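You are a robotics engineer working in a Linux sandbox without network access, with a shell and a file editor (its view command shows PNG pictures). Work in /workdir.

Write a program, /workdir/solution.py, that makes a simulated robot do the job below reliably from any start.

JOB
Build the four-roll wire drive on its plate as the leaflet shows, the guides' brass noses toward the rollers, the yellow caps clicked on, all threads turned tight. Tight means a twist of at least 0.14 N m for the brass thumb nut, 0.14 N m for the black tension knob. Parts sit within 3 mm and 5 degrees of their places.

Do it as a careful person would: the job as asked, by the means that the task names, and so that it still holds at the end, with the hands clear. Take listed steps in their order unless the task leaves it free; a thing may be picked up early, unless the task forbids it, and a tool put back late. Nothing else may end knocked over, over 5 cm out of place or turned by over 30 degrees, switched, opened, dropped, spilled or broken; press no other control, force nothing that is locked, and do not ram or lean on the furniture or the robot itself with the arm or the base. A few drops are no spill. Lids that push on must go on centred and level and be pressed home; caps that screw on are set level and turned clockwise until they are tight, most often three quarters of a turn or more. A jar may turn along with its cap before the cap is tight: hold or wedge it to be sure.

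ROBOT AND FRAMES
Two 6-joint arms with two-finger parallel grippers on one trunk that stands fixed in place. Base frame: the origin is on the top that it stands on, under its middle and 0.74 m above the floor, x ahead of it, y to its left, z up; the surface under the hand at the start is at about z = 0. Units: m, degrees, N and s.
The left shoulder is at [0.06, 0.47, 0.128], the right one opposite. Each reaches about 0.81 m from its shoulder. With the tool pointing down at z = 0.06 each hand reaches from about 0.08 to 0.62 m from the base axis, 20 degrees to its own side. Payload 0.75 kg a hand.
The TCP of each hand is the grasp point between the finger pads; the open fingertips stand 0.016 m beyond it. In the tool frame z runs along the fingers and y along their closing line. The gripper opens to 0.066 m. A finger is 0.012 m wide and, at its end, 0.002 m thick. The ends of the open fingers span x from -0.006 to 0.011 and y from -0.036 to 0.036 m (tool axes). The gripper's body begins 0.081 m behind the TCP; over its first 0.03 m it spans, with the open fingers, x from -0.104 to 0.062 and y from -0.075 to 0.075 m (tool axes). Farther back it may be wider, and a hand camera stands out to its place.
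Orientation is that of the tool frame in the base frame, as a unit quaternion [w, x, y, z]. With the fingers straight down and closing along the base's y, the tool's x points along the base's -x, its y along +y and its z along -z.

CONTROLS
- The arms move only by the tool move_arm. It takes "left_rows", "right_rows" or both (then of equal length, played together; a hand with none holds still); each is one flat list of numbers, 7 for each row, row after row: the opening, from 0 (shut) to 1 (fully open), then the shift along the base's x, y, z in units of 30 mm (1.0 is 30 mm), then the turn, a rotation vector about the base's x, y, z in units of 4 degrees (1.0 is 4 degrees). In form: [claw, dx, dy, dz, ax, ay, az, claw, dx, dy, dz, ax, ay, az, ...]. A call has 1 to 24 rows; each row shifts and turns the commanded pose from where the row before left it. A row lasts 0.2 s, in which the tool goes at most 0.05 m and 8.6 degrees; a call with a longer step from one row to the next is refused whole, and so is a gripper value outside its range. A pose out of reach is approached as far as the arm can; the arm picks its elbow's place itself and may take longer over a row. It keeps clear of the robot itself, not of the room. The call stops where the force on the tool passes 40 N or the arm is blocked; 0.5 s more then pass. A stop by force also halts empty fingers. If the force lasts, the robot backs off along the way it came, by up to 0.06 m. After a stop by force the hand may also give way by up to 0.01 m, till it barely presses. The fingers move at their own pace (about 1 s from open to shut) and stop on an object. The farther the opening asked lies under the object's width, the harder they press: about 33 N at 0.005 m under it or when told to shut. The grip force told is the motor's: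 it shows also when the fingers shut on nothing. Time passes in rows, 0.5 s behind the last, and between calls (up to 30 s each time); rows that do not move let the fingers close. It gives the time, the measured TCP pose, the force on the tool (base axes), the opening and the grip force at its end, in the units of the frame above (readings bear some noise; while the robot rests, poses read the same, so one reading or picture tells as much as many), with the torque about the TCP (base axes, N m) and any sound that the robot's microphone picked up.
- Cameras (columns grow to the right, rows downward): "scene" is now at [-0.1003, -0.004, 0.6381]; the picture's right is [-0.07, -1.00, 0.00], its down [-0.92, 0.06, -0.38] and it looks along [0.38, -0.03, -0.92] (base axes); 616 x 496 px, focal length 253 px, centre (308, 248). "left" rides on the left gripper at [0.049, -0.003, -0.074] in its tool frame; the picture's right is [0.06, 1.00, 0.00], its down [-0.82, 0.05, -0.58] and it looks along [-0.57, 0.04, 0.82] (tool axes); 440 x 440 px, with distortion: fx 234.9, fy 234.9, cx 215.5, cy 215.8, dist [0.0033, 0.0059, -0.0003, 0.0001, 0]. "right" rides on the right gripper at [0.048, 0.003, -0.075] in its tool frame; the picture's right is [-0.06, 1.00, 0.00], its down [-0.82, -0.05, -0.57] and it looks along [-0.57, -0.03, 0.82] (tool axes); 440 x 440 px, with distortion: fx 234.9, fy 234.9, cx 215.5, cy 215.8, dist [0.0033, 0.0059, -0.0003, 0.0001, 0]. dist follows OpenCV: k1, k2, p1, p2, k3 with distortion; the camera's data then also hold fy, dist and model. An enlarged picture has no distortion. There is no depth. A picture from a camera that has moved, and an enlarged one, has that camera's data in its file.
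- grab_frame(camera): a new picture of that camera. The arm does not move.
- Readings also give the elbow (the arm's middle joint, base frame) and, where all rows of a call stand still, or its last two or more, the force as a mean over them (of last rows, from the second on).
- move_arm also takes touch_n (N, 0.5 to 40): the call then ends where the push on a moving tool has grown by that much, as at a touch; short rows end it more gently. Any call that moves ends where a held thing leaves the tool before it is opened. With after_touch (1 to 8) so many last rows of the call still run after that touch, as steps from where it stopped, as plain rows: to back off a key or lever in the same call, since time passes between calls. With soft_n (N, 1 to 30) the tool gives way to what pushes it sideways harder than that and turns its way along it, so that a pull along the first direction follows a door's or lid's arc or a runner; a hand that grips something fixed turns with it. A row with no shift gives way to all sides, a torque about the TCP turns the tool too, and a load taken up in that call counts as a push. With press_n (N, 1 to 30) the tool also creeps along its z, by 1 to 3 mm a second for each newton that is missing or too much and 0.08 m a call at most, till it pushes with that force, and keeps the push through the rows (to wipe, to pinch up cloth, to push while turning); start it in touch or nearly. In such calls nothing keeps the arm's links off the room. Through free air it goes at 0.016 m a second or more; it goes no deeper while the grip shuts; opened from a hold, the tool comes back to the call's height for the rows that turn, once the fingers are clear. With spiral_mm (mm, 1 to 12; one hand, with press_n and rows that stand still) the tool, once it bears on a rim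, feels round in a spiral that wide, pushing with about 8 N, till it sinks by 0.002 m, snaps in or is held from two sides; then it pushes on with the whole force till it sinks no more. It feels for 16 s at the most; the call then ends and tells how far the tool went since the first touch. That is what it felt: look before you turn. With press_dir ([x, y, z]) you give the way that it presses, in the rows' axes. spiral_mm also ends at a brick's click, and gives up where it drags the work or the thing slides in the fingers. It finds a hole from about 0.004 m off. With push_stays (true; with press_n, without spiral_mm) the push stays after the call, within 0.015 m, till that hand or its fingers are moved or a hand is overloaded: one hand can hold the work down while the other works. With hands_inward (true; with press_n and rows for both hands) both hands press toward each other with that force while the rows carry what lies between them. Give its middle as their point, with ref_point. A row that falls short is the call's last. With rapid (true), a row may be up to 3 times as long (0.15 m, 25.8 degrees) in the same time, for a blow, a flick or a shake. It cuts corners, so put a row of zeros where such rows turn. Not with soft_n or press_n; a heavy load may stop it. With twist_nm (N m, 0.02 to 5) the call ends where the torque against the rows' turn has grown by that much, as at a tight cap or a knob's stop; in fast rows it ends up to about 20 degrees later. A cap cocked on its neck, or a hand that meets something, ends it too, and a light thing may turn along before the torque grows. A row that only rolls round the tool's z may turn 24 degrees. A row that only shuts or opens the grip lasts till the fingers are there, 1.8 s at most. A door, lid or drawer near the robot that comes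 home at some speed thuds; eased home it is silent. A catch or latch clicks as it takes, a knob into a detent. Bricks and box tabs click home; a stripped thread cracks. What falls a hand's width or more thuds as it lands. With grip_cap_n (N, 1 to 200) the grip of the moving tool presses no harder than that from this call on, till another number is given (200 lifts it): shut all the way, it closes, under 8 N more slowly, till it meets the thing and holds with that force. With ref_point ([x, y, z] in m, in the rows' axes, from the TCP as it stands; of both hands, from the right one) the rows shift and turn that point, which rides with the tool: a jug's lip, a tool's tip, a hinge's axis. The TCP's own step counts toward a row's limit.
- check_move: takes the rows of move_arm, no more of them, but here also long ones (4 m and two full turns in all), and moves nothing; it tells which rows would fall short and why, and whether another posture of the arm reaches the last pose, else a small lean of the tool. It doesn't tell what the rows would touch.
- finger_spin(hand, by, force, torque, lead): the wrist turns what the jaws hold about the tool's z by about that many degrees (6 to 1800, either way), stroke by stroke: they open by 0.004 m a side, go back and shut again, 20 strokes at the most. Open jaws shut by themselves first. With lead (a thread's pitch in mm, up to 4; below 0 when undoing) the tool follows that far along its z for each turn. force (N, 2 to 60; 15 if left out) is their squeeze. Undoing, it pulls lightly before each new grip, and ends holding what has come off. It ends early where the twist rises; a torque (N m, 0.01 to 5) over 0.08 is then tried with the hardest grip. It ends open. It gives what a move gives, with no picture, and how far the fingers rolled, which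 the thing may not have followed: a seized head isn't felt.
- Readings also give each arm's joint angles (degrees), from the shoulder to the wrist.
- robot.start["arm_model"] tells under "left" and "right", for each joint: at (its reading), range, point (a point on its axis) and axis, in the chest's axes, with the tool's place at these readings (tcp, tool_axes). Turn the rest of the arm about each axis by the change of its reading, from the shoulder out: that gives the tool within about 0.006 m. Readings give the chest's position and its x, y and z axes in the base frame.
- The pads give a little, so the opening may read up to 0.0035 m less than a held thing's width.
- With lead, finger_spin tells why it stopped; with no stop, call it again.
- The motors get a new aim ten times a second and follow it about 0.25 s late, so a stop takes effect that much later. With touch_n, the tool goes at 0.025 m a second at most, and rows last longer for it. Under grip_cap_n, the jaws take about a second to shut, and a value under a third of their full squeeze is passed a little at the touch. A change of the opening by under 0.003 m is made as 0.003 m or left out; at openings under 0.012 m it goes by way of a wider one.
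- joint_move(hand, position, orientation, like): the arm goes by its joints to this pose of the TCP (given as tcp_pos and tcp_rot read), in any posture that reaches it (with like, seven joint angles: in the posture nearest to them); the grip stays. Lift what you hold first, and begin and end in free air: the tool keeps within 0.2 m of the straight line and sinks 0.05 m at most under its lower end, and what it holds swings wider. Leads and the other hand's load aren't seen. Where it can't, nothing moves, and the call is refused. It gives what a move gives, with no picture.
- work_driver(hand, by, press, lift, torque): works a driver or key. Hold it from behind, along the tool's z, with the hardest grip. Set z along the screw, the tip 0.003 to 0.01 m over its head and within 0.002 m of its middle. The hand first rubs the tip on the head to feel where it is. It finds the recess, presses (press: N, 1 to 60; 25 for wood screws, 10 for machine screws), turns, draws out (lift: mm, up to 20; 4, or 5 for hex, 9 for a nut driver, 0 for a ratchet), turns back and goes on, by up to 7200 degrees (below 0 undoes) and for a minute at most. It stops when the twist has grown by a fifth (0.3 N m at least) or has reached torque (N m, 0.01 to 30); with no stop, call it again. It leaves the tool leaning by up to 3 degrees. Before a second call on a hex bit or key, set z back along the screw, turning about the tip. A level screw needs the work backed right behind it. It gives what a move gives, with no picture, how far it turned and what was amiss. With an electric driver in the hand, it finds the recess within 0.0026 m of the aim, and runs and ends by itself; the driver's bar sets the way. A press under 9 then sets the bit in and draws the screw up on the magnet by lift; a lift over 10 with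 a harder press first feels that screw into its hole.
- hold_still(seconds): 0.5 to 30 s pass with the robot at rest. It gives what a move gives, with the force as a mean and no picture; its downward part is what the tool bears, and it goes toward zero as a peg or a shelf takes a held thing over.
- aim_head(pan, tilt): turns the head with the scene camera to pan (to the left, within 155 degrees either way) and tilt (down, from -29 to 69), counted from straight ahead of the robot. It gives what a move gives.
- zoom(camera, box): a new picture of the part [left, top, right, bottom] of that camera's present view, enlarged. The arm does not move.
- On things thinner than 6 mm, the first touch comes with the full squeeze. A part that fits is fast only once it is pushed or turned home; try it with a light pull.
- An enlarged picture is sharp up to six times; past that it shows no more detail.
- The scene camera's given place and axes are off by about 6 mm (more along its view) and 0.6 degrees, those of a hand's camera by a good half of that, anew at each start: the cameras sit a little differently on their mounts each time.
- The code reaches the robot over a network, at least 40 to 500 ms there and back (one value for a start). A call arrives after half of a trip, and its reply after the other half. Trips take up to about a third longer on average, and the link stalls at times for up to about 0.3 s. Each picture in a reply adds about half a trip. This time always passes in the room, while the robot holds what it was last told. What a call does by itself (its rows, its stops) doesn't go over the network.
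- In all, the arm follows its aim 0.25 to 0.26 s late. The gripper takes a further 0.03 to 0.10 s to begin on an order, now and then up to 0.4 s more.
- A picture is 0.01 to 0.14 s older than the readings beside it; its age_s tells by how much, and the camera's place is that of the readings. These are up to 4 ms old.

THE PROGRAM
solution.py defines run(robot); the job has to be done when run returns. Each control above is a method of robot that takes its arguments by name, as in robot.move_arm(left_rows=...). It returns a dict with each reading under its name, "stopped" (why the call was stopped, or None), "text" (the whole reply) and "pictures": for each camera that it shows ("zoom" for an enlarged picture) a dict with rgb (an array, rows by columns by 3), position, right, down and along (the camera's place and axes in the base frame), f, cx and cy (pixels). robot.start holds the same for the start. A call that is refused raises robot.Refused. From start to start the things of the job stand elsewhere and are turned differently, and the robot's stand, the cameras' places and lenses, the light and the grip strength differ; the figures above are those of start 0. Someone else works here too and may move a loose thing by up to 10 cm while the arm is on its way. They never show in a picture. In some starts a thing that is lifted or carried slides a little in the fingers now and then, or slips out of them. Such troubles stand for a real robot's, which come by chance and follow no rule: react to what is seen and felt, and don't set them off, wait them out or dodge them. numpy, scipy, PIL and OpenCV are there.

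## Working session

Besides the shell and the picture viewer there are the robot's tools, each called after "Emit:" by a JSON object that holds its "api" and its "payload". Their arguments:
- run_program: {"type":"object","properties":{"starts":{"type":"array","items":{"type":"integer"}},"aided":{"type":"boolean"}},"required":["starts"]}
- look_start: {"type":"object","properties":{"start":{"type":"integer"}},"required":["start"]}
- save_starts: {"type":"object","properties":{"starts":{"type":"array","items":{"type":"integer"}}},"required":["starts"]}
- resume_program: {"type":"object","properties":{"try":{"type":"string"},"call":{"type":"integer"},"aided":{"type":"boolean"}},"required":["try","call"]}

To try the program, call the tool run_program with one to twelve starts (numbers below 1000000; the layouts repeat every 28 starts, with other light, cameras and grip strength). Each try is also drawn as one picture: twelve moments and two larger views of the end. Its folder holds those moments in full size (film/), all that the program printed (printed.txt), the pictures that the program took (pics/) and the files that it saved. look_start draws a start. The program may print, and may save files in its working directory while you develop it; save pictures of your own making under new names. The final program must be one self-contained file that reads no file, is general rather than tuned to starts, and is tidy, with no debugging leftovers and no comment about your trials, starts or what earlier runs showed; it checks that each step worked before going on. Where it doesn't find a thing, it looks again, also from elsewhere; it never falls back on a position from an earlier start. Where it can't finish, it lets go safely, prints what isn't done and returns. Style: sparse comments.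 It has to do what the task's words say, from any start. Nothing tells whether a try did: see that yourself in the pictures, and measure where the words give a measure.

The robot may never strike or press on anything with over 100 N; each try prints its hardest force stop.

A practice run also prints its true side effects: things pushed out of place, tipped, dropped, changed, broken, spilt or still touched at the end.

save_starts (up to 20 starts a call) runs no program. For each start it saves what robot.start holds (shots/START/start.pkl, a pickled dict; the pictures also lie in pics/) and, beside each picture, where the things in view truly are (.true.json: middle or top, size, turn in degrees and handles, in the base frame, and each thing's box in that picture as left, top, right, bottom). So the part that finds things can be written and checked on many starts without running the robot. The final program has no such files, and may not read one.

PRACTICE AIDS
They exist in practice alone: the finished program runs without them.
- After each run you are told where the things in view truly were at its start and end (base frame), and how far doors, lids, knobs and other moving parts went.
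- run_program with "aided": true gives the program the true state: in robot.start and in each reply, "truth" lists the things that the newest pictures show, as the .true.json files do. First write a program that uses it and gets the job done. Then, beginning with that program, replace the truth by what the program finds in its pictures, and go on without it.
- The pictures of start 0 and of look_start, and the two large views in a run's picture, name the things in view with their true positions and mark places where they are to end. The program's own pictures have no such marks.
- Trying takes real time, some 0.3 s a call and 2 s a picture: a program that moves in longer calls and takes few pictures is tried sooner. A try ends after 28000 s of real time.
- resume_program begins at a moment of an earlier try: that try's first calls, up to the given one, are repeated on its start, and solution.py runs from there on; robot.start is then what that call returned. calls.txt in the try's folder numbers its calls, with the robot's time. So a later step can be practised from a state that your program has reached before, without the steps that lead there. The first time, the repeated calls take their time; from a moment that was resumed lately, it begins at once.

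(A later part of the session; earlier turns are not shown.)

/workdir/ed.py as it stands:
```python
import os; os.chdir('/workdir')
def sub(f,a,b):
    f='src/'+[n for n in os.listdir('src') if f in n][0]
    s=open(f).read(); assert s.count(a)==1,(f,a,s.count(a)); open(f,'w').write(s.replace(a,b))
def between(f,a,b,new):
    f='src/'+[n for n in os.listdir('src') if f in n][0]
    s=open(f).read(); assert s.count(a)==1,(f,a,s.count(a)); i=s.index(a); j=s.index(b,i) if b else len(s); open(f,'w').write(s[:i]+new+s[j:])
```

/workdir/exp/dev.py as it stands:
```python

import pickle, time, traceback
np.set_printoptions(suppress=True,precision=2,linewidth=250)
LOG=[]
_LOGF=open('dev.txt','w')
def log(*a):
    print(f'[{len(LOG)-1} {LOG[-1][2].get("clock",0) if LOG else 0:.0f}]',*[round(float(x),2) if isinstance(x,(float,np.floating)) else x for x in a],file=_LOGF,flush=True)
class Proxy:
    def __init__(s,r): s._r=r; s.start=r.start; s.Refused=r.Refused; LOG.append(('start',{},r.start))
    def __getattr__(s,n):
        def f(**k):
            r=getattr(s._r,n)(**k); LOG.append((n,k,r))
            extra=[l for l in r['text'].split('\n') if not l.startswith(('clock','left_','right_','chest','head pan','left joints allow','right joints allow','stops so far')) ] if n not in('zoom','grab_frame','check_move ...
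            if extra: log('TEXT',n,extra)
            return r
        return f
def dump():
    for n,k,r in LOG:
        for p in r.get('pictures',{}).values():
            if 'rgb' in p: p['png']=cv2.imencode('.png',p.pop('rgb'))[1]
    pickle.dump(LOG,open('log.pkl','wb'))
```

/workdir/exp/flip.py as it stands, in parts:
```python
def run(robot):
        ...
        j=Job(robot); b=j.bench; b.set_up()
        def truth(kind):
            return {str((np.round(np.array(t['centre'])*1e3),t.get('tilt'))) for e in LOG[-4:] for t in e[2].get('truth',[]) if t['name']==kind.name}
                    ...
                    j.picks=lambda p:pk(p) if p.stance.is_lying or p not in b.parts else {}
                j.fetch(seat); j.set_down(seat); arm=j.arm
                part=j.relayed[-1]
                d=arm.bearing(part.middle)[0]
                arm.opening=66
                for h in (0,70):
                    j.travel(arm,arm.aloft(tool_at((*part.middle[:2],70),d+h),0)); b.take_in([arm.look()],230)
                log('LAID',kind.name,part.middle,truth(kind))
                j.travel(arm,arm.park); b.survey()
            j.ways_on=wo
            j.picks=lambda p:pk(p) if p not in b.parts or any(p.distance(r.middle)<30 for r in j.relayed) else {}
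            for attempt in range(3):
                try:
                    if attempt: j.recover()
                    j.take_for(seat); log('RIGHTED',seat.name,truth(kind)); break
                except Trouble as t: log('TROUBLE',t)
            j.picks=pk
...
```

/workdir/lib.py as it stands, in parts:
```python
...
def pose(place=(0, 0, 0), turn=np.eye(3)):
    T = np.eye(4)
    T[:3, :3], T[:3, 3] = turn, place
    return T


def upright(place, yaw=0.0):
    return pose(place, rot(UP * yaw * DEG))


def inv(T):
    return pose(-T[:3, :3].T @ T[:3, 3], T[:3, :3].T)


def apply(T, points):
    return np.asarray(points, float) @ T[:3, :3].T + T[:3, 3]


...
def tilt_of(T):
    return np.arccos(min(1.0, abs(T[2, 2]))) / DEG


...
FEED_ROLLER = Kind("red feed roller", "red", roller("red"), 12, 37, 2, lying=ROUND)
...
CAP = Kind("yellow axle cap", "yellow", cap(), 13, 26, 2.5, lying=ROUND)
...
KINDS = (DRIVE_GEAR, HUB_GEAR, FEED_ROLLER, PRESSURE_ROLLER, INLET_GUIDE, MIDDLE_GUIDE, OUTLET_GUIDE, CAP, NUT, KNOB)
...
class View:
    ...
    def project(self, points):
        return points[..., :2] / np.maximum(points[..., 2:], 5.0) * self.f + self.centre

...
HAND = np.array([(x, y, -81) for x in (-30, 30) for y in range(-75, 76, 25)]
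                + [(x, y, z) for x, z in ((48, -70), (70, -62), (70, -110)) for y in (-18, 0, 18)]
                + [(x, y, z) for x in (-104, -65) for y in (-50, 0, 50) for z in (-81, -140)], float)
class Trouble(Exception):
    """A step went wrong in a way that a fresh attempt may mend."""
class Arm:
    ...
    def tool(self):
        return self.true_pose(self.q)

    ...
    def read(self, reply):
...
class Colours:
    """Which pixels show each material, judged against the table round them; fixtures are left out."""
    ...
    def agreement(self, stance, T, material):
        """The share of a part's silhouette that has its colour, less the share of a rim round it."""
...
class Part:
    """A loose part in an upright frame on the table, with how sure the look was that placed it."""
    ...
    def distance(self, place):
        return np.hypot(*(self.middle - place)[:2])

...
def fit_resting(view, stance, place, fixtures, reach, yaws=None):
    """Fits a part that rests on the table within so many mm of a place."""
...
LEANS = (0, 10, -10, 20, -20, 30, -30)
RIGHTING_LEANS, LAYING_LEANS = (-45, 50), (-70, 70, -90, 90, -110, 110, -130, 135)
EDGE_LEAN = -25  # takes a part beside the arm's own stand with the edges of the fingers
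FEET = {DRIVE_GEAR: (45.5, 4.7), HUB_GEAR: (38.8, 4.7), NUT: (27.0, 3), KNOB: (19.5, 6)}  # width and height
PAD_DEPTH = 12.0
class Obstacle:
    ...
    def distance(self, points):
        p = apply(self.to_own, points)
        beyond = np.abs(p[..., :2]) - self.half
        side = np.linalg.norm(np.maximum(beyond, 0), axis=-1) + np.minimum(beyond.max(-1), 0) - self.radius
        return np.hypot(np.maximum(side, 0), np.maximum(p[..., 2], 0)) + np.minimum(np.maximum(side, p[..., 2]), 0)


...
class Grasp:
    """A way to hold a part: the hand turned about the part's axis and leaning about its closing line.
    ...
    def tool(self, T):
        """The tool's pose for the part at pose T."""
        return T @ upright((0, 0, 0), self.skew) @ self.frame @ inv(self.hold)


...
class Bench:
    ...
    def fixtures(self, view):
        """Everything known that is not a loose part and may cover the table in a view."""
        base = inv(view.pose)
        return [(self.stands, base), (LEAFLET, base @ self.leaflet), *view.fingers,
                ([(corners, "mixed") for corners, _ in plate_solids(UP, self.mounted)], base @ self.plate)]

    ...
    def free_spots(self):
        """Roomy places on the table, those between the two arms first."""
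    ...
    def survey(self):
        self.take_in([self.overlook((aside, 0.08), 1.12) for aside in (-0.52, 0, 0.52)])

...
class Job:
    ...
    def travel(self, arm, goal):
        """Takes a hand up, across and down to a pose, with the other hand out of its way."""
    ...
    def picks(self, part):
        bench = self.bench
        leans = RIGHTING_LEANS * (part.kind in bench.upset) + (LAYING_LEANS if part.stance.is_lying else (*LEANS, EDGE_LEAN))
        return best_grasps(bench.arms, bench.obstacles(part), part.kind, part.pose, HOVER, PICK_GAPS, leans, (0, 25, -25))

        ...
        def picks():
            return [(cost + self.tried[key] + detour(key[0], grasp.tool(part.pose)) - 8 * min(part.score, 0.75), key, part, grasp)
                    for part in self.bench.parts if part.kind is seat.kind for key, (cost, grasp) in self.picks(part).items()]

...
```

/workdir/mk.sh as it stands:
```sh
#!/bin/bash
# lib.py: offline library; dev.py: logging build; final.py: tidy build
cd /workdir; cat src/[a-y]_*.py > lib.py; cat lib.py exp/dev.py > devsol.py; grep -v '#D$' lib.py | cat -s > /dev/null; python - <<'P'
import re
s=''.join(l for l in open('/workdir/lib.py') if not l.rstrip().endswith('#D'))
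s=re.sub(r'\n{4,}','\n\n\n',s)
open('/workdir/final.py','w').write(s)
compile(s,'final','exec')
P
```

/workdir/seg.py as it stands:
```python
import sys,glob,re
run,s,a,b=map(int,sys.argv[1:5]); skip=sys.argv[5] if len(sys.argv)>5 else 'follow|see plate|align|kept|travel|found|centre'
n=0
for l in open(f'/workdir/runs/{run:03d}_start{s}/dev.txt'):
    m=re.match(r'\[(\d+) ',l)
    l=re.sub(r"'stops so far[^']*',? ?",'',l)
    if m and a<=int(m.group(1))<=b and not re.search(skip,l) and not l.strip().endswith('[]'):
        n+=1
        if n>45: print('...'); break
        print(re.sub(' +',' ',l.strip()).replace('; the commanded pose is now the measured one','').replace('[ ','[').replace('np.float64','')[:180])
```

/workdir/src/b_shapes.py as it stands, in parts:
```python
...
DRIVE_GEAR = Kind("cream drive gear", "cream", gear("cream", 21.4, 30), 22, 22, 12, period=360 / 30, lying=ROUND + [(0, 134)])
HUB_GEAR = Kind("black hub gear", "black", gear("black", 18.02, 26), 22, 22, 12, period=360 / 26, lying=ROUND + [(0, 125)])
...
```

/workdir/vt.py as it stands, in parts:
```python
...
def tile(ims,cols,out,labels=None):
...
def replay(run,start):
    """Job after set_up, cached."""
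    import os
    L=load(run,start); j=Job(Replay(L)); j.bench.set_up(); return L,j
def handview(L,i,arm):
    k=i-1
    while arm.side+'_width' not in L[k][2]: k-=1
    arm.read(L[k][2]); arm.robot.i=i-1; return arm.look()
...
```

Emit:
{"api": "run_program", "payload": {"starts": [9,5], "aided": true}}

```text
start 9: the program ran to its end; ended at 588 s after 235 calls; force stops 0; side effects: none; picture: runs/023_start9/film.png
truly, at the start (base frame, m): cream drive gear middle [0.202, -0.085, 0.011], turned 62.0 degrees; black hub gear middle [0.07, 0.295, 0.011], turned 90.0 degrees; red feed roller middle [0.273, -0.168, 0.006], turned 81.0 degrees; black hub gear middle [0.388, 0.231, 0.011], turned 48.0 degrees; red feed roller middle [0.446, -0.281, 0.006], turned -12.0 degrees; black hub gear middle [0.51, 0.188, 0.011], turned -2.0 degrees; green pressure roller middle [0.449, -0.034, 0.006], turned 14.0 degrees; green pressure roller middle [0.135, -0.209, 0.006], turned 144.0 degrees; blue inlet guide middle [0.25, 0.471, 0.016], turned 55.0 degrees; orange outlet guide middle [0.184, 0.064, 0.016], turned -105.0 degrees; brass thumb nut middle [0.298, -0.321, 0.015], turned -104.0 degrees; brass thumb nut middle [0.514, -0.099, 0.015], turned -21.0 degrees; yellow axle cap middle [0.224, 0.118, 0.007], turned 56.0 degrees; yellow axle cap middle [0.36, -0.207, 0.007], turned 87.0 degrees; black tension knob middle [0.344, 0.318, 0.016], turned -65.0 degrees; black tension knob middle [0.427, -0.157, 0.016], turned -130.0 degrees
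truly, at the end (base frame, m): cream drive gear middle [0.165, -0.141, 0.021], turned -179.0 degrees; black hub gear middle [0.07, 0.295, 0.011], turned 90.0 degrees; red feed roller middle [0.273, -0.168, 0.006], turned 81.0 degrees; black hub gear middle [0.388, 0.231, 0.011], turned 48.0 degrees; red feed roller middle [0.446, -0.281, 0.006], turned -12.0 degrees; black hub gear middle [0.161, 0.153, 0.017], turned 1.0 degrees; green pressure roller middle [0.449, -0.034, 0.006], turned 14.0 degrees; black hub gear middle [0.529, 0.421, 0.011], turned 84.0 degrees; green pressure roller middle [0.135, -0.209, 0.006], turned 144.0 degrees; blue inlet guide middle [0.25, 0.471, 0.016], turned 55.0 degrees; white middle guide middle [0.581, 0.262, 0.016], turned 67.0 degrees; orange outlet guide middle [0.184, 0.064, 0.016], turned -105.0 degrees; brass thumb nut middle [0.298, -0.321, 0.015], turned -104.0 degrees; brass thumb nut middle [0.514, -0.099, 0.015], turned -21.0 degrees; yellow axle cap middle [0.224, 0.118, 0.007], turned 56.0 degrees; yellow axle cap middle [0.36, -0.207, 0.007], turned 87.0 degrees

start 5: the program ran to its end; ended at 1746 s after 579 calls; force stops 0; side effects: none; picture: runs/023_start5/film.png
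truly, at the start (base frame, m): cream drive gear middle [0.125, 0.114, 0.011], turned -102.0 degrees; black hub gear middle [0.416, 0.295, 0.011], turned -123.0 degrees; red feed roller middle [0.41, -0.14, 0.006], turned -151.0 degrees; black hub gear middle [0.241, 0.216, 0.011], turned -80.0 degrees; red feed roller middle [0.456, -0.031, 0.006], turned 19.0 degrees; black hub gear middle [0.429, 0.396, 0.011], turned 145.0 degrees; green pressure roller middle [0.291, -0.164, 0.006], turned 121.0 degrees; black hub gear middle [0.341, 0.156, 0.011], turned 121.0 degrees; green pressure roller middle [0.174, -0.02, 0.006], turned 159.0 degrees; blue inlet guide middle [0.027, 0.093, 0.016], turned -153.0 degrees; white middle guide middle [0.103, 0.303, 0.016], turned -1.0 degrees; orange outlet guide middle [0.12, 0.209, 0.016], turned -9.0 degrees; brass thumb nut middle [0.304, -0.384, 0.015], turned -164.0 degrees; brass thumb nut middle [0.209, -0.146, 0.015], turned 115.0 degrees; yellow axle cap middle [0.32, -0.265, 0.007], turned 86.0 degrees; yellow axle cap middle [0.35, -0.383, 0.007], turned 0.0 degrees
truly, at the end (base frame, m): cream drive gear middle [0.418, 0.106, 0.021], turned 0.0 degrees; black hub gear middle [0.416, 0.295, 0.011], turned -123.0 degrees; red feed roller middle [0.41, -0.14, 0.006], turned -151.0 degrees; black hub gear middle [0.241, 0.216, 0.011], turned -80.0 degrees; red feed roller middle [0.456, -0.031, 0.006], turned 19.0 degrees; black hub gear middle [0.429, 0.396, 0.011], turned 145.0 degrees; green pressure roller middle [0.291, -0.164, 0.006], turned 121.0 degrees; black hub gear middle [0.087, 0.169, 0.017], turned 89.0 degrees; green pressure roller middle [0.174, -0.02, 0.006], turned 159.0 degrees; blue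 inlet guide middle [0.027, 0.093, 0.016], turned -153.0 degrees; white middle guide middle [0.103, 0.303, 0.016], turned -1.0 degrees; orange outlet guide middle [0.12, 0.209, 0.016], turned -9.0 degrees; brass thumb nut middle [0.304, -0.384, 0.015], turned -164.0 degrees; brass thumb nut middle [0.209, -0.146, 0.015], turned 115.0 degrees; yellow axle cap middle [0.32, -0.265, 0.007], turned 86.0 degrees; yellow axle cap middle [0.35, -0.383, 0.007], turned 0.0 degrees
```

```bash
cd /workdir; for s in 9 5; do echo == $s; grep -E "TROUBLE|Error|DONE|RELAY|UNSEEN|REFUSED|LAID|RIGHTED|plan |gripped" runs/023_start$s/dev.txt | cut -c1-200 | head -70; done
```

```text
== 9
[30 0] plan red feed roller (front left) right [ 425.58 -277.56   18.5 ] pick 180 90 12.0 53.0
[37 0] plan red feed roller (front left) right [ 425.27 -278.3    18.52] pick 180 90 12.0 53.0
[43 0] plan red feed roller (front left) right [ 425.79 -277.56   18.48] pick 180 90 12.0 53.0
[49 0] plan red feed roller (front left) right [ 425.71 -277.54   18.48] pick 180 90 12.0 53.0
[55 0] plan red feed roller (front left) right [ 425.3  -278.1    18.52] pick 180 90 12.0 53.0
[61 0] plan red feed roller (front left) right [ 425.81 -277.58   18.47] pick 180 90 12.0 53.0
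[67 0] plan red feed roller (front left) right [ 425.37 -278.41   18.52] pick 180 90 12.0 53.0
[73 0] plan red feed roller (front left) right [ 425.72 -277.5    18.49] pick 180 90 12.0 53.0
[79 0] plan red feed roller (front left) right [ 426.14 -277.58   18.48] pick 180 90 12.0 53.0
[85 0] plan red feed roller (front left) right [ 425.37 -278.41   18.52] pick 180 90 12.0 53.0
[87 0] TROUBLE outer the hand did not get over the red feed roller
[93 0] plan yellow axle cap (rear left) right [ 357.49 -211.65   12.93] pick 0 -90 12.0 42.0
[99 0] plan yellow axle cap (rear left) right [ 357.5  -211.72   12.93] pick 0 -90 12.0 42.0
[105 0] plan yellow axle cap (rear left) right [ 357.42 -211.79   12.93] pick 0 -90 12.0 42.0
[111 0] plan yellow axle cap (rear left) right [ 347.04 -206.93   12.94] pick 180 90 12.0 42.0
[117 0] plan yellow axle cap (rear left) right [ 357.98 -210.75   12.92] pick 0 -90 12.0 42.0
[123 0] plan yellow axle cap (rear left) right [ 357.41 -211.79   12.92] pick 0 -90 12.0 42.0
[129 0] plan yellow axle cap (rear left) right [ 357.56 -211.6    12.94] pick 0 -90 12.0 42.0
[135 0] plan yellow axle cap (rear left) right [ 347.45 -206.07   12.94] pick 180 90 12.0 42.0
[141 0] plan yellow axle cap (rear left) right [ 357.48 -211.76   12.92] pick 0 -90 12.0 42.0
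[147 0] plan yellow axle cap (rear left) right [ 357.44 -211.7    12.92] pick 0 -90 12.0 42.0
[149 0] TROUBLE outer the hand did not get over the yellow axle cap
[151 391] plan black hub gear (front left) left [513.8  180.65  -0.02] pick 285 50 12.0 38.0
[155 0] plan black hub gear (front left) left [515.46 181.3    0.38] pick 285 50 12.0 38.0
[160 418] gripped 20.9 33.5
[161 420] RELAY left [165.   150.    18.92] True 180 50
[172 0] LAID black hub gear [165.   150.    18.92] {'(array([160., 153.,  17.]), 90)', '(array([ 70., 295.,  11.]), 0)', '(array([388., 231.,  11.]), 0)'}
[177 0] plan black hub gear (front left) left [163.58 163.45  18.88] pick 0 -130 12.0 54.8
[180 0] plan black hub gear (front left) left [162.98 161.14  18.67] pick 0 -130 12.0 54.8
[186 481] gripped 34.3 32.6
[186 481] TROUBLE outer the fingers missed the black hub gear
[193 0] plan cream drive gear (front) right [202.99 -86.22  -0.04] pick 15 50 12.0 38.0
[196 0] plan cream drive gear (front) right [203.27 -85.24  -0.44] pick 15 50 12.0 38.0
[201 522] gripped 20.5 33.1
[202 524] RELAY right [ 165.  -135.    22.3] True 180 50
[213 0] LAID cream drive gear [ 165.  -135.    22.3] {'(array([ 165., -142.,   21.]), 90)'}
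[219 0] plan cream drive gear (front) right [ 165.16 -154.     22.29] pick 0 -130 12.0 61.5
[222 0] plan cream drive gear (front) right [ 164.33 -154.57   22.18] pick 0 -130 12.0 61.5
[228 579] gripped 40.5 32.8
[228 579] TROUBLE outer the fingers missed the cream drive gear
[235 0] DONE
== 5
[30 0] plan red feed roller (front left) right [ 399.86 -135.42   18.49] pick 180 90 12.0 53.0
[37 0] plan red feed roller (front left) right [ 399.92 -135.34   18.49] pick 180 90 12.0 53.0
[43 0] plan red feed roller (front left) right [ 399.55 -135.45   18.49] pick 180 90 12.0 53.0
[49 0] plan red feed roller (front left) right [ 399.96 -135.63   18.53] pick 180 90 12.0 53.0
[55 0] plan red feed roller (front left) right [ 400.1  -135.43   18.53] pick 180 90 12.0 53.0
[61 0] plan red feed roller (front left) right [ 399.91 -135.33   18.49] pick 180 90 12.0 53.0
[67 0] plan red feed roller (front left) right [ 400.06 -135.66   18.49] pick 180 90 12.0 53.0
[73 0] plan red feed roller (front left) right [ 399.87 -135.36   18.49] pick 180 90 12.0 53.0
[79 0] plan red feed roller (front left) right [ 399.69 -135.38   18.49] pick 180 90 12.0 53.0
[85 0] plan red feed roller (front left) right [ 399.97 -135.4    18.49] pick 180 90 12.0 53.0
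[87 0] TROUBLE outer the hand did not get over the red feed roller
[93 0] plan yellow axle cap (rear left) right [ 317.35 -260.04   12.9 ] pick 180 90 12.0 42.0
[99 0] plan yellow axle cap (rear left) right [ 317.18 -260.2    12.91] pick 180 90 12.0 42.0
[105 0] plan yellow axle cap (rear left) right [ 327.23 -265.85   12.94] pick 0 -90 12.0 42.0
[111 0] plan yellow axle cap (rear left) right [ 317.29 -260.19   12.9 ] pick 180 90 12.0 42.0
[117 0] plan yellow axle cap (rear left) right [ 326.45 -267.05   12.92] pick 0 -90 12.0 42.0
[123 0] plan yellow axle cap (rear left) right [ 317.3  -260.06   12.9 ] pick 180 90 12.0 42.0
[129 0] plan yellow axle cap (rear left) right [ 327.22 -265.93   12.91] pick 0 -90 12.0 42.0
[135 0] plan yellow axle cap (rear left) right [ 327.25 -265.79   12.94] pick 0 -90 12.0 42.0
[141 0] plan yellow axle cap (rear left) right [ 327.35 -265.75   12.91] pick 0 -90 12.0 42.0
[147 0] plan yellow axle cap (rear left) right [ 317.35 -260.08   12.9 ] pick 180 90 12.0 42.0
[149 0] TROUBLE outer the hand did not get over the yellow axle cap
[151 426] plan black hub gear (front left) left [245.93 214.6   -0.04] pick 0 -45 12.0 38.0
[155 0] UNSEEN black hub gear [245.93 214.6   -0.04] 0.94
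[155 0] plan black hub gear (front left) left [245.93 214.6   -0.04] pick 0 -45 12.0 38.0
[157 0] UNSEEN black hub gear [245.93 214.6   -0.04] 0.79
[157 0] plan black hub gear (front left) left [345.66 157.56   0.36] pick 255 50 12.0 38.0
[160 0] plan black hub gear (front left) left [346.89 158.14   0.84] pick 255 50 12.0 38.0
[165 475] gripped 20.9 23.2
[166 477] RELAY left [ 90.   165.    18.92] True 180 50
[177 0] LAID black hub gear [ 90.   165.    18.92] {'(array([241., 216.,  11.]), 0)', '(array([429., 396.,  11.]), 0)', '(array([ 87., 169.,  17.]), 90)', '(array([416., 295.,  11.]), 0)'}
[211 0] plan black hub gear (front left) left [426.35 395.42  18.93] pick 0 -130 12.0 54.8
[232 0] plan black hub gear (front left) left [248.03 199.03  21.37] pick 0 -130 12.0 54.8
[255 0] plan black hub gear (front left) left [242.65 211.37  18.88] pick 0 -130 12.0 54.8
[291 0] plan black hub gear (front left) left [423.96 391.03  21.77] pick 75 -130 12.0 54.8
[297 0] plan black hub gear (front left) left [429.18 424.8   21.34] pick 180 135 1.77 54.8
[300 0] UNSEEN black hub gear [429.18 424.8   21.34] 0.61
[319 0] plan black hub gear (front left) left [247.82 199.17  21.38] pick 0 -130 12.0 54.8
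[341 0] plan black hub gear (front left) left [248.15 199.11  21.39] pick 0 -130 12.0 54.8
[363 0] plan black hub gear (front left) left [248.4  199.2   21.38] pick 0 -130 12.0 54.8
[385 0] plan black hub gear (front left) left [248.02 199.81  21.39] pick 0 -130 12.0 54.8
[407 0] plan black hub gear (front left) left [248.2  198.91  21.36] pick 0 -130 12.0 54.8
[411 0] TROUBLE outer the hand did not get over the black hub gear
[413 1266] plan cream drive gear (front) left [130.43 111.39  -0.1 ] pick 135 -45 10.8 38.0
[416 0] plan cream drive gear (front) left [127.96 111.33  -0.23] pick 135 -45 8.33 38.0
[421 1289] gripped 20.9 23.1
[422 1291] RELAY left [420.  105.   22.3] True 0 -45
[433 0] LAID cream drive gear [420.  105.   22.3] {'(array([418., 106.,  21.]), 90)'}
[447 0] plan cream drive gear (front) left [422.72 103.07  22.26] pick 0 -130 12.0 61.5
[461 0] plan cream drive gear (front) left [421.94 103.09  22.26] pick 0 -130 12.0 61.5
[475 0] plan cream drive gear (front) left [422.37 102.93  22.26] pick 0 -130 12.0 61.5
[489 0] plan cream drive gear (front) left [422.48 102.94  22.26] pick 0 -130 12.0 61.5
[503 0] plan cream drive gear (front) left [422.37 102.88  22.25] pick 0 -130 12.0 61.5
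[517 0] plan cream drive gear (front) left [422.81 102.92  22.22] pick 0 -130 12.0 61.5
[531 0] plan cream drive gear (front) left [422.09 102.76  22.29] pick 0 -130 12.0 61.5
[545 0] plan cream drive gear (front) left [423.04 102.66  22.24] pick 0 -130 12.0 61.5
[559 0] plan cream drive gear (front) left [422.9  103.13  22.24] pick 0 -130 12.0 61.5
[573 0] plan cream drive gear (front) left [420.33 104.43  22.27] pick 0 -130 8.49 61.5
[577 0] TROUBLE outer the hand did not get over the cream drive gear
[579 1746] DONE
```

```bash
cd /workdir && python seg.py 023 5 160 181 'follow' | cut -c1-170 | grep -v -E "roller|guide|nut|cap" | head -40; python seg.py 023 5 425 452 'follow' | cut -c1-170 | grep -E "cream" | head -30; cat t24.py
```

```text
[160 0] found black hub gear [346.89 158.14 0.84] 0 0.79 [0.84 0.72 0. ]
[160 0] plan black hub gear (front left) left [346.89 158.14 0.84] pick 255 50 12.0 38.0
[162 0] at part 0.57 0.98 [346.66 157.67 -0.14] [-0.23 -0.47 -0.98]
[162 0] centre [-0.88 0.16 -6.28]
[163 472] centre [1.15 -1.18 1.1 ]
[164 474] centre [0.1 -0.25 0.58]
[165 475] gripped 20.9 23.2
[166 477] RELAY left [90. 165. 18.92] True 180 50
[166 477] travel left [(24.0), (24.0), (24.0), (24.0), (24.0)]
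[169 0] found cream drive gear [126.6 110.5 -0.13] 0 0.77 [0.85 0.64 0. ]
[173 496] travel left [(14.7), (14.7), (14.7), (14.7), (14.7)]
[175 0] found black hub gear LYING [90.51 165.26 -0.5 ] -1 0.88 [0.9 0.85 0. ]
[175 0] found cream drive gear [129.87 109.34 -0.18] 0 0.81 [0.87 0.7 0. ]
[175 0] travel left [(24.0), (24.0), (24.0), (24.0), (24.0)]
[177 0] found black hub gear LYING [90.89 166.26 -0.54] 0 0.9 [0.92 0.85 0. ]
[177 0] found cream drive gear [130.58 110.72 -0.11] 0 0.76 [0.86 0.76 0. ]
[177 0] found black hub gear LYING [221.43 212.11 0.06] -49 0.7 [0.77 0.56 0. ]
[177 0] LAID black hub gear [90. 165. 18.92] {'(array([241., 216., 11.]), 0)', '(array([429., 396., 11.]), 0)', '(array([87., 169., 17.]), 90)', '(array([416., 295., 11.]
[177 0] travel left [(24.0), (24.0), (24.0), (24.0), (24.0)]
[181 0] found black tension knob [72.22 -321.06 -0.03] 0 0.96 [0.95 0.98 0. ]
[181 0] found black hub gear [419.12 294.69 -0.04] 0 0.94 [0.91 1. 0. ]
[181 0] found black hub gear [245.91 214.59 -0.03] 0 0.94 [0.91 1. 0. ]
[181 0] found black hub gear [432.11 395.89 -0.03] 0 0.94 [0.91 1. 0. ]
[181 0] found black tension knob [354.74 354.49 -0.03] 0 0.93 [0.9 1. 0. ]
[181 0] found black hub gear LYING [90.99 166.74 -0.03] -2 0.9 [0.85 1. 0. ]
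[181 0] found cream drive gear [130.87 112.28 -0.05] 0 0.82 [0.86 0.74 0. ]
[431 0] found cream drive gear LYING [423.3 107.34 -0.46] -92 0.84 [0.89 0.74 0. ]
[433 0] found cream drive gear LYING [422.03 107.37 -0.12] -90 0.85 [0.88 0.77 0. ]
[433 0] LAID cream drive gear [420. 105. 22.3] {'(array([418., 106., 21.]), 90)'}
[437 0] found cream drive gear LYING [420.84 105.93 0.01] -89 0.79 [0.86 0.65 0. ]
[441 0] found cream drive gear LYING [421.06 105.74 0.02] -90 0.75 [0.83 0.6 0. ]
[443 0] found cream drive gear LYING [422.45 107.27 -0.06] -89 0.89 [0.86 0.97 0. ]
from vt import *
import sys
ims=[];lab=[]
for a in sys.argv[2:]:
    s,idx=a.split(':'); L=load(int(sys.argv[1]),s)
    for i in map(int,idx.split(',')):
        while L[i][0]!='zoom': i+=1
        im=pic(L[i])['rgb']; ims.append(cv2.resize((255*(im/255.)**0.75).astype('u1'),(400,400*im.shape[0]//im.shape[1]),interpolation=cv2.INTER_AREA)); lab.append(f'{s}:{i}')
tile(ims,min(4,len(ims)),'a',lab)
```

```bash
cd /workdir && python t24.py 023 5:155,175,177,431,433,448,462,157 9:177,181,219,223
```

```text
(no output)
```

View /workdir/v/a.png

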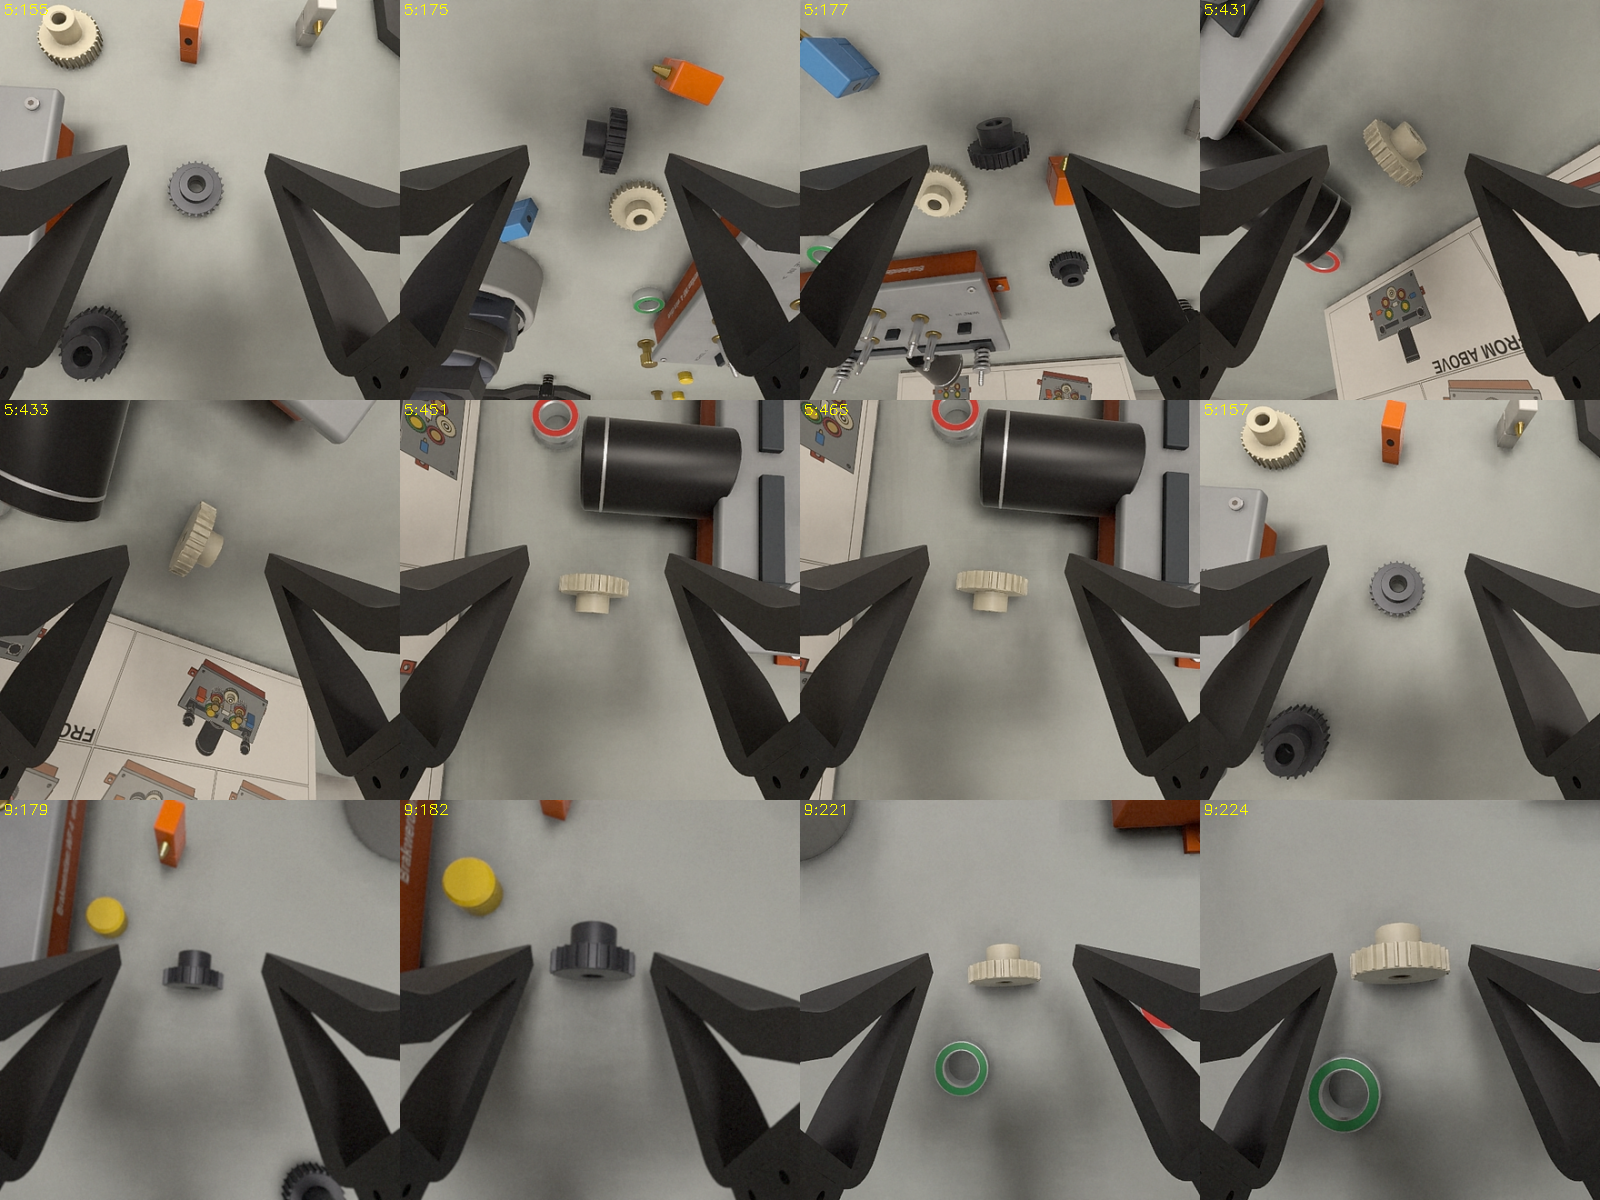

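```bash
cd /workdir && cat > t46.py <<'P'
from vt import *
L,j=replay(23,5); b=j.bench; arm=b.arms[0]
ims=[]
for i,st,pl in((155,HUB_GEAR.standing,(246,214,11)),(451,DRIVE_GEAR.lying[0],(422,107,22)),(431,DRIVE_GEAR.lying[0],(422,107,22))):
    v=handview(L,i,arm); fx=b.fixtures(v); c=Colours(v,fx)
    for s in [st.kind.standing]+st.kind.lying:
        fit=fit_resting(v,s,np.array(pl,float),fx,10)
        print(i,s is st,round(fit.support,2),fit.count,(v.pose@fit.T)[:3,3],round(c.agreement(s,fit.T,st.kind.material),2))
    px=np.round(v.project(apply(inv(v.pose),pl))).astype(int)
    print(v.smooth[px[1]+8,px[0]-12:px[0]+13:6],v.smooth[px[1]+50,px[0]])
    ims+=[v.rgb,np.dstack([c.masks[st.kind.material]*255]*3).astype('u1')]
tile(ims,4,'a')
P
python t46.py
```

```text
155 True 0.77 72 [248.7  215.33   0.02] 0.29
155 False 0.4 41 [253.29 208.37  -0.15] 0.17
155 False 0.5 52 [252.2  213.8   -0.21] 0.25
155 False 0.55 57 [247.98 213.12   0.09] 0.26
[[119.94 116.46 115.57]
 [113.64 110.08 110.13]
 [ 61.28  60.14  57.95]
 [ 62.38  58.31  56.76]
 [104.88 101.16 101.14]] [159.32 155.96 143.05]
451 False 0.15 21 [432.59 110.49   0.  ] 0.26
451 True 0.95 105 [422.42 108.5   -0.61] 0.95
451 False 0.14 20 [421.43 102.04  -0.  ] 0.38
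451 False 0.22 29 [420.66 114.     0.03] 0.41
[[145.91 133.12 103.53]
 [156.52 141.24 112.5 ]
 [177.27 163.   135.78]
 [165.13 150.92 121.66]
 [148.67 134.79 107.  ]] [122.16 118.28 106.91]
431 False 0.22 34 [418.19 108.13  -0.03] 0.16
431 True 0.76 91 [423.3  107.35  -0.45] 0.89
431 False 0.11 18 [413.01 110.6    0.01] 0.3
431 False 0.32 45 [424.52 106.01  -0.1 ] 0.66
[[129.04 114.48  88.8 ]
 [114.89 104.04  77.38]
 [ 93.92  83.29  63.32]
 [107.77  96.94  75.35]
 [111.99  98.56  74.69]] [101.68  99.92  87.95]
```

View /workdir/v/a.png

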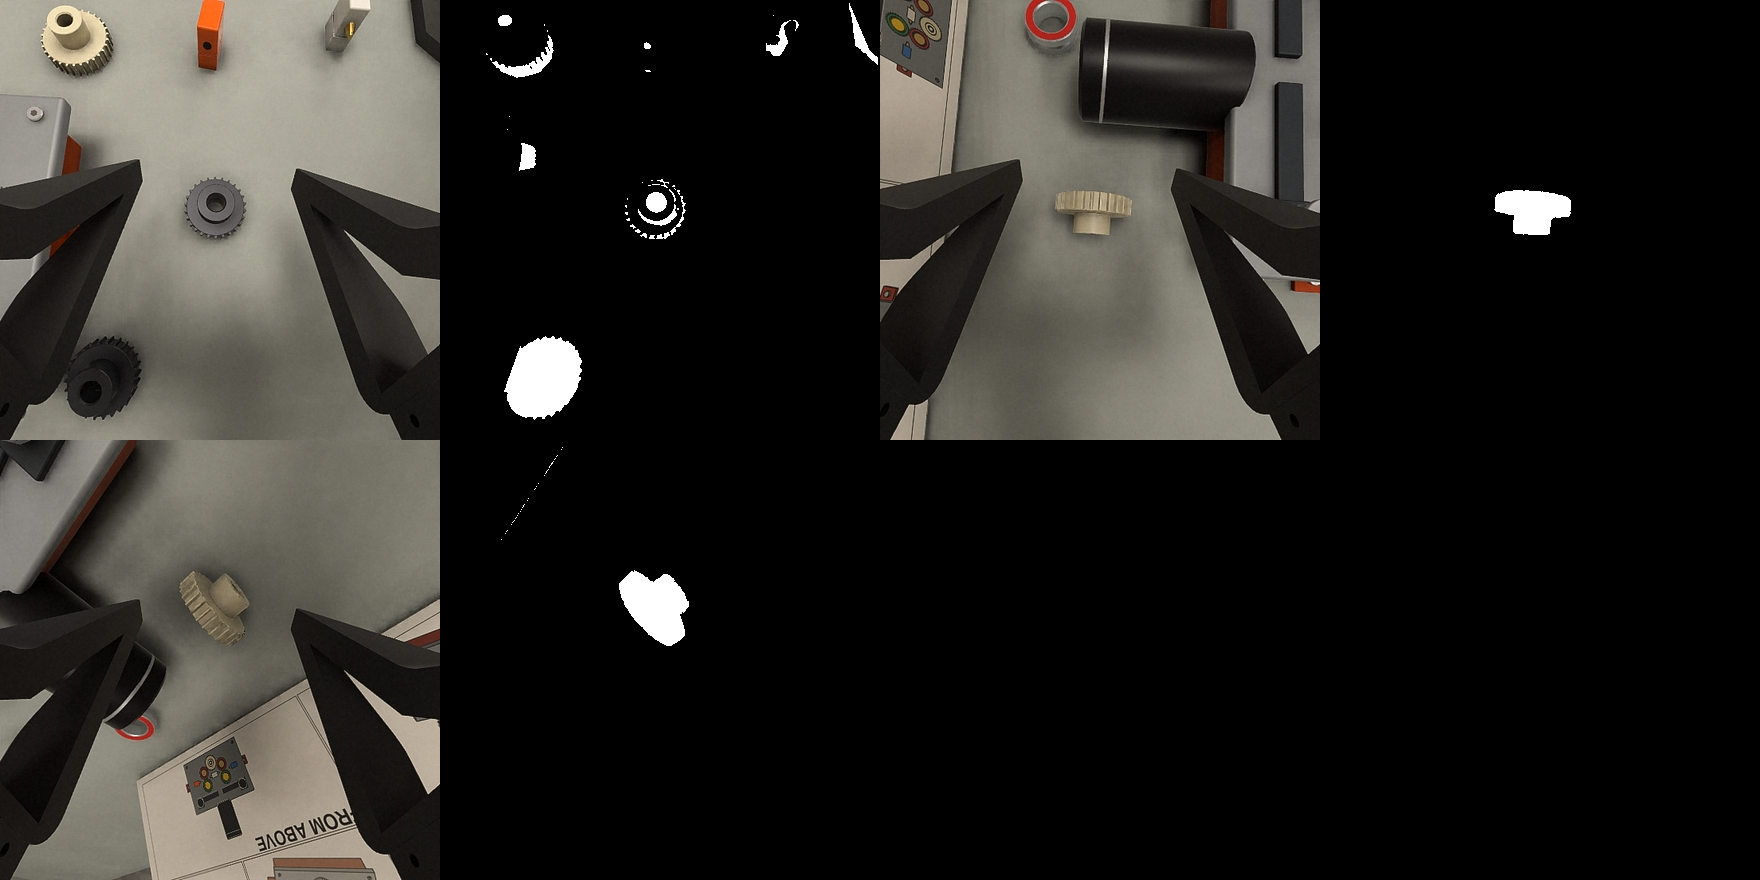

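```bash
cd /workdir && python - <<'P'
from ed import *
sub('grasp','DRIVE_GEAR: (45.5, 4.7), HUB_GEAR: (38.8, 4.7)','DRIVE_GEAR: (42.0, 4.7), HUB_GEAR: (36.0, 4.7)')
sub('grasp','(-45, 50), (-70, 70, -90, 90, -110, 110, -130, 135)','(-45, 47, 50), (-70, 70, -90, 90, -110, 110, -130, -133, 135)')
s=open('exp/flip.py').read()
s=s.replace("        def truth(kind):","        def nosearch(seat): raise Trouble('no plan')\n        j.search=nosearch\n        def truth(kind):")
s=s.replace("j.travel(arm,arm.park); b.survey()","j.travel(arm,arm.park); keep=list(b.parts); b.survey(); b.parts=[p for p in keep if p.distance(part.middle)>22]+[part]")
open('exp/flip.py','w').write(s)
P
./mk.sh; (cat lib.py exp/dev.py exp/flip.py; echo "FLIP=(5,12,1,0)") > solution.py; cat > t47.py <<'P'
from vt import *
L,j=replay(23,9); b=j.bench; b.upset=set(KINDS)
for k in (FEED_ROLLER,CAP,HUB_GEAR,DRIVE_GEAR):
    for s in [k.standing]+k.lying:
        p=Part(s,upright(b.free_spots()[0],0))
        print(k.name,round(tilt_of(s.rest)),sorted({key[1][0] for key in j.picks(p)}))
P
python t47.py
```

```text
red feed roller 0 [-30, -25, -20, -10, 0, 10, 20, 30]
red feed roller 90 [-110, -90, 110, 135]
red feed roller 0 []
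yellow axle cap 0 [-30, -25, -20, -10, 0, 10, 20, 30]
yellow axle cap 90 [-110, -90, 110]
yellow axle cap 0 []
black hub gear 0 [-45, -30, -25, -20, -10, 0, 10, 20, 30, 47]
black hub gear 90 [-110, -90, 110, 135]
black hub gear 0 [-133, 135]
black hub gear 55 [-133, -130]
cream drive gear 0 [-45, -30, -25, -20, -10, 0, 10, 20, 30, 47]
cream drive gear 90 [-110, -90, 110, 135]
cream drive gear 0 [-133, 135]
cream drive gear 46 [-133, -130]
```

```bash
cd /workdir && cat > t47.py <<'P'
from vt import *
L,j=replay(23,9); b=j.bench; b.upset=set(KINDS)
for k in (FEED_ROLLER,CAP):
  for spot in b.free_spots()[:8]:
    out=[]
    for s in [k.standing]+k.lying:
        out.append(sorted({key[1][0] for yaw in range(0,s.period or 1,45) for key in j.picks(Part(s,upright(spot,yaw))) if 40<abs(key[1][0])<60 or abs(key[1][0])>120}))
    print(k.name,spot,out)
g=Grasp(CAP,0,47); print(apply(g.tool(np.eye(4)),HAND)[:,2].min(), g.frame[:3,3])
P
python t47.py
```

```text
red feed roller [120.   0.   0.] [[], [-45, 135], []]
red feed roller [180. -15.   0.] [[47], [-133, -130, -45, 47, 50, 135], [-133]]
red feed roller [105.  60.   0.] [[47], [-45, 135], [-133]]
red feed roller [105. -60.   0.] [[47], [-133, -130, -45, 47, 50, 135], [-133]]
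red feed roller [135. 105.   0.] [[47], [-133, -130, -45, 47, 50, 135], [-133]]
red feed roller [  90. -120.    0.] [[47], [-133, -130, -45, 47, 50, 135], [-133]]
red feed roller [ 90. 135.   0.] [[47], [-133, -130, -45, 47, 50, 135], [-133]]
red feed roller [165. 150.   0.] [[47], [-133, -130, -45, 47, 50, 135], [-133]]
yellow axle cap [120.   0.   0.] [[], [], []]
yellow axle cap [180. -15.   0.] [[47], [-133, -130, -45, 47, 50, 135], [-133]]
yellow axle cap [105.  60.   0.] [[47], [-45, 135], [-133]]
yellow axle cap [105. -60.   0.] [[47], [-133, -130, -45, 47, 50, 135], [-133]]
yellow axle cap [135. 105.   0.] [[47], [-133, -130, -45, 47, 50, 135], [-133]]
yellow axle cap [  90. -120.    0.] [[47], [-133, -130, -45, 47, 50, 135], [-133]]
yellow axle cap [ 90. 135.   0.] [[47], [-133, -130, -45, 47, 50, 135], [-133]]
yellow axle cap [165. 150.   0.] [[47], [-133, -130, -45, 47, 50, 135], [-133]]
9.101503785330868 [0. 0. 8.]
```

```bash
cd /workdir && python - <<'P'
from ed import *
sub('grasp','-130, -133, 135)','-130, -133, 135, 180)')
P
./mk.sh; (cat lib.py exp/dev.py exp/flip.py; echo "FLIP=(5,12,1,0)") > solution.py
```

```text
(no output)
```

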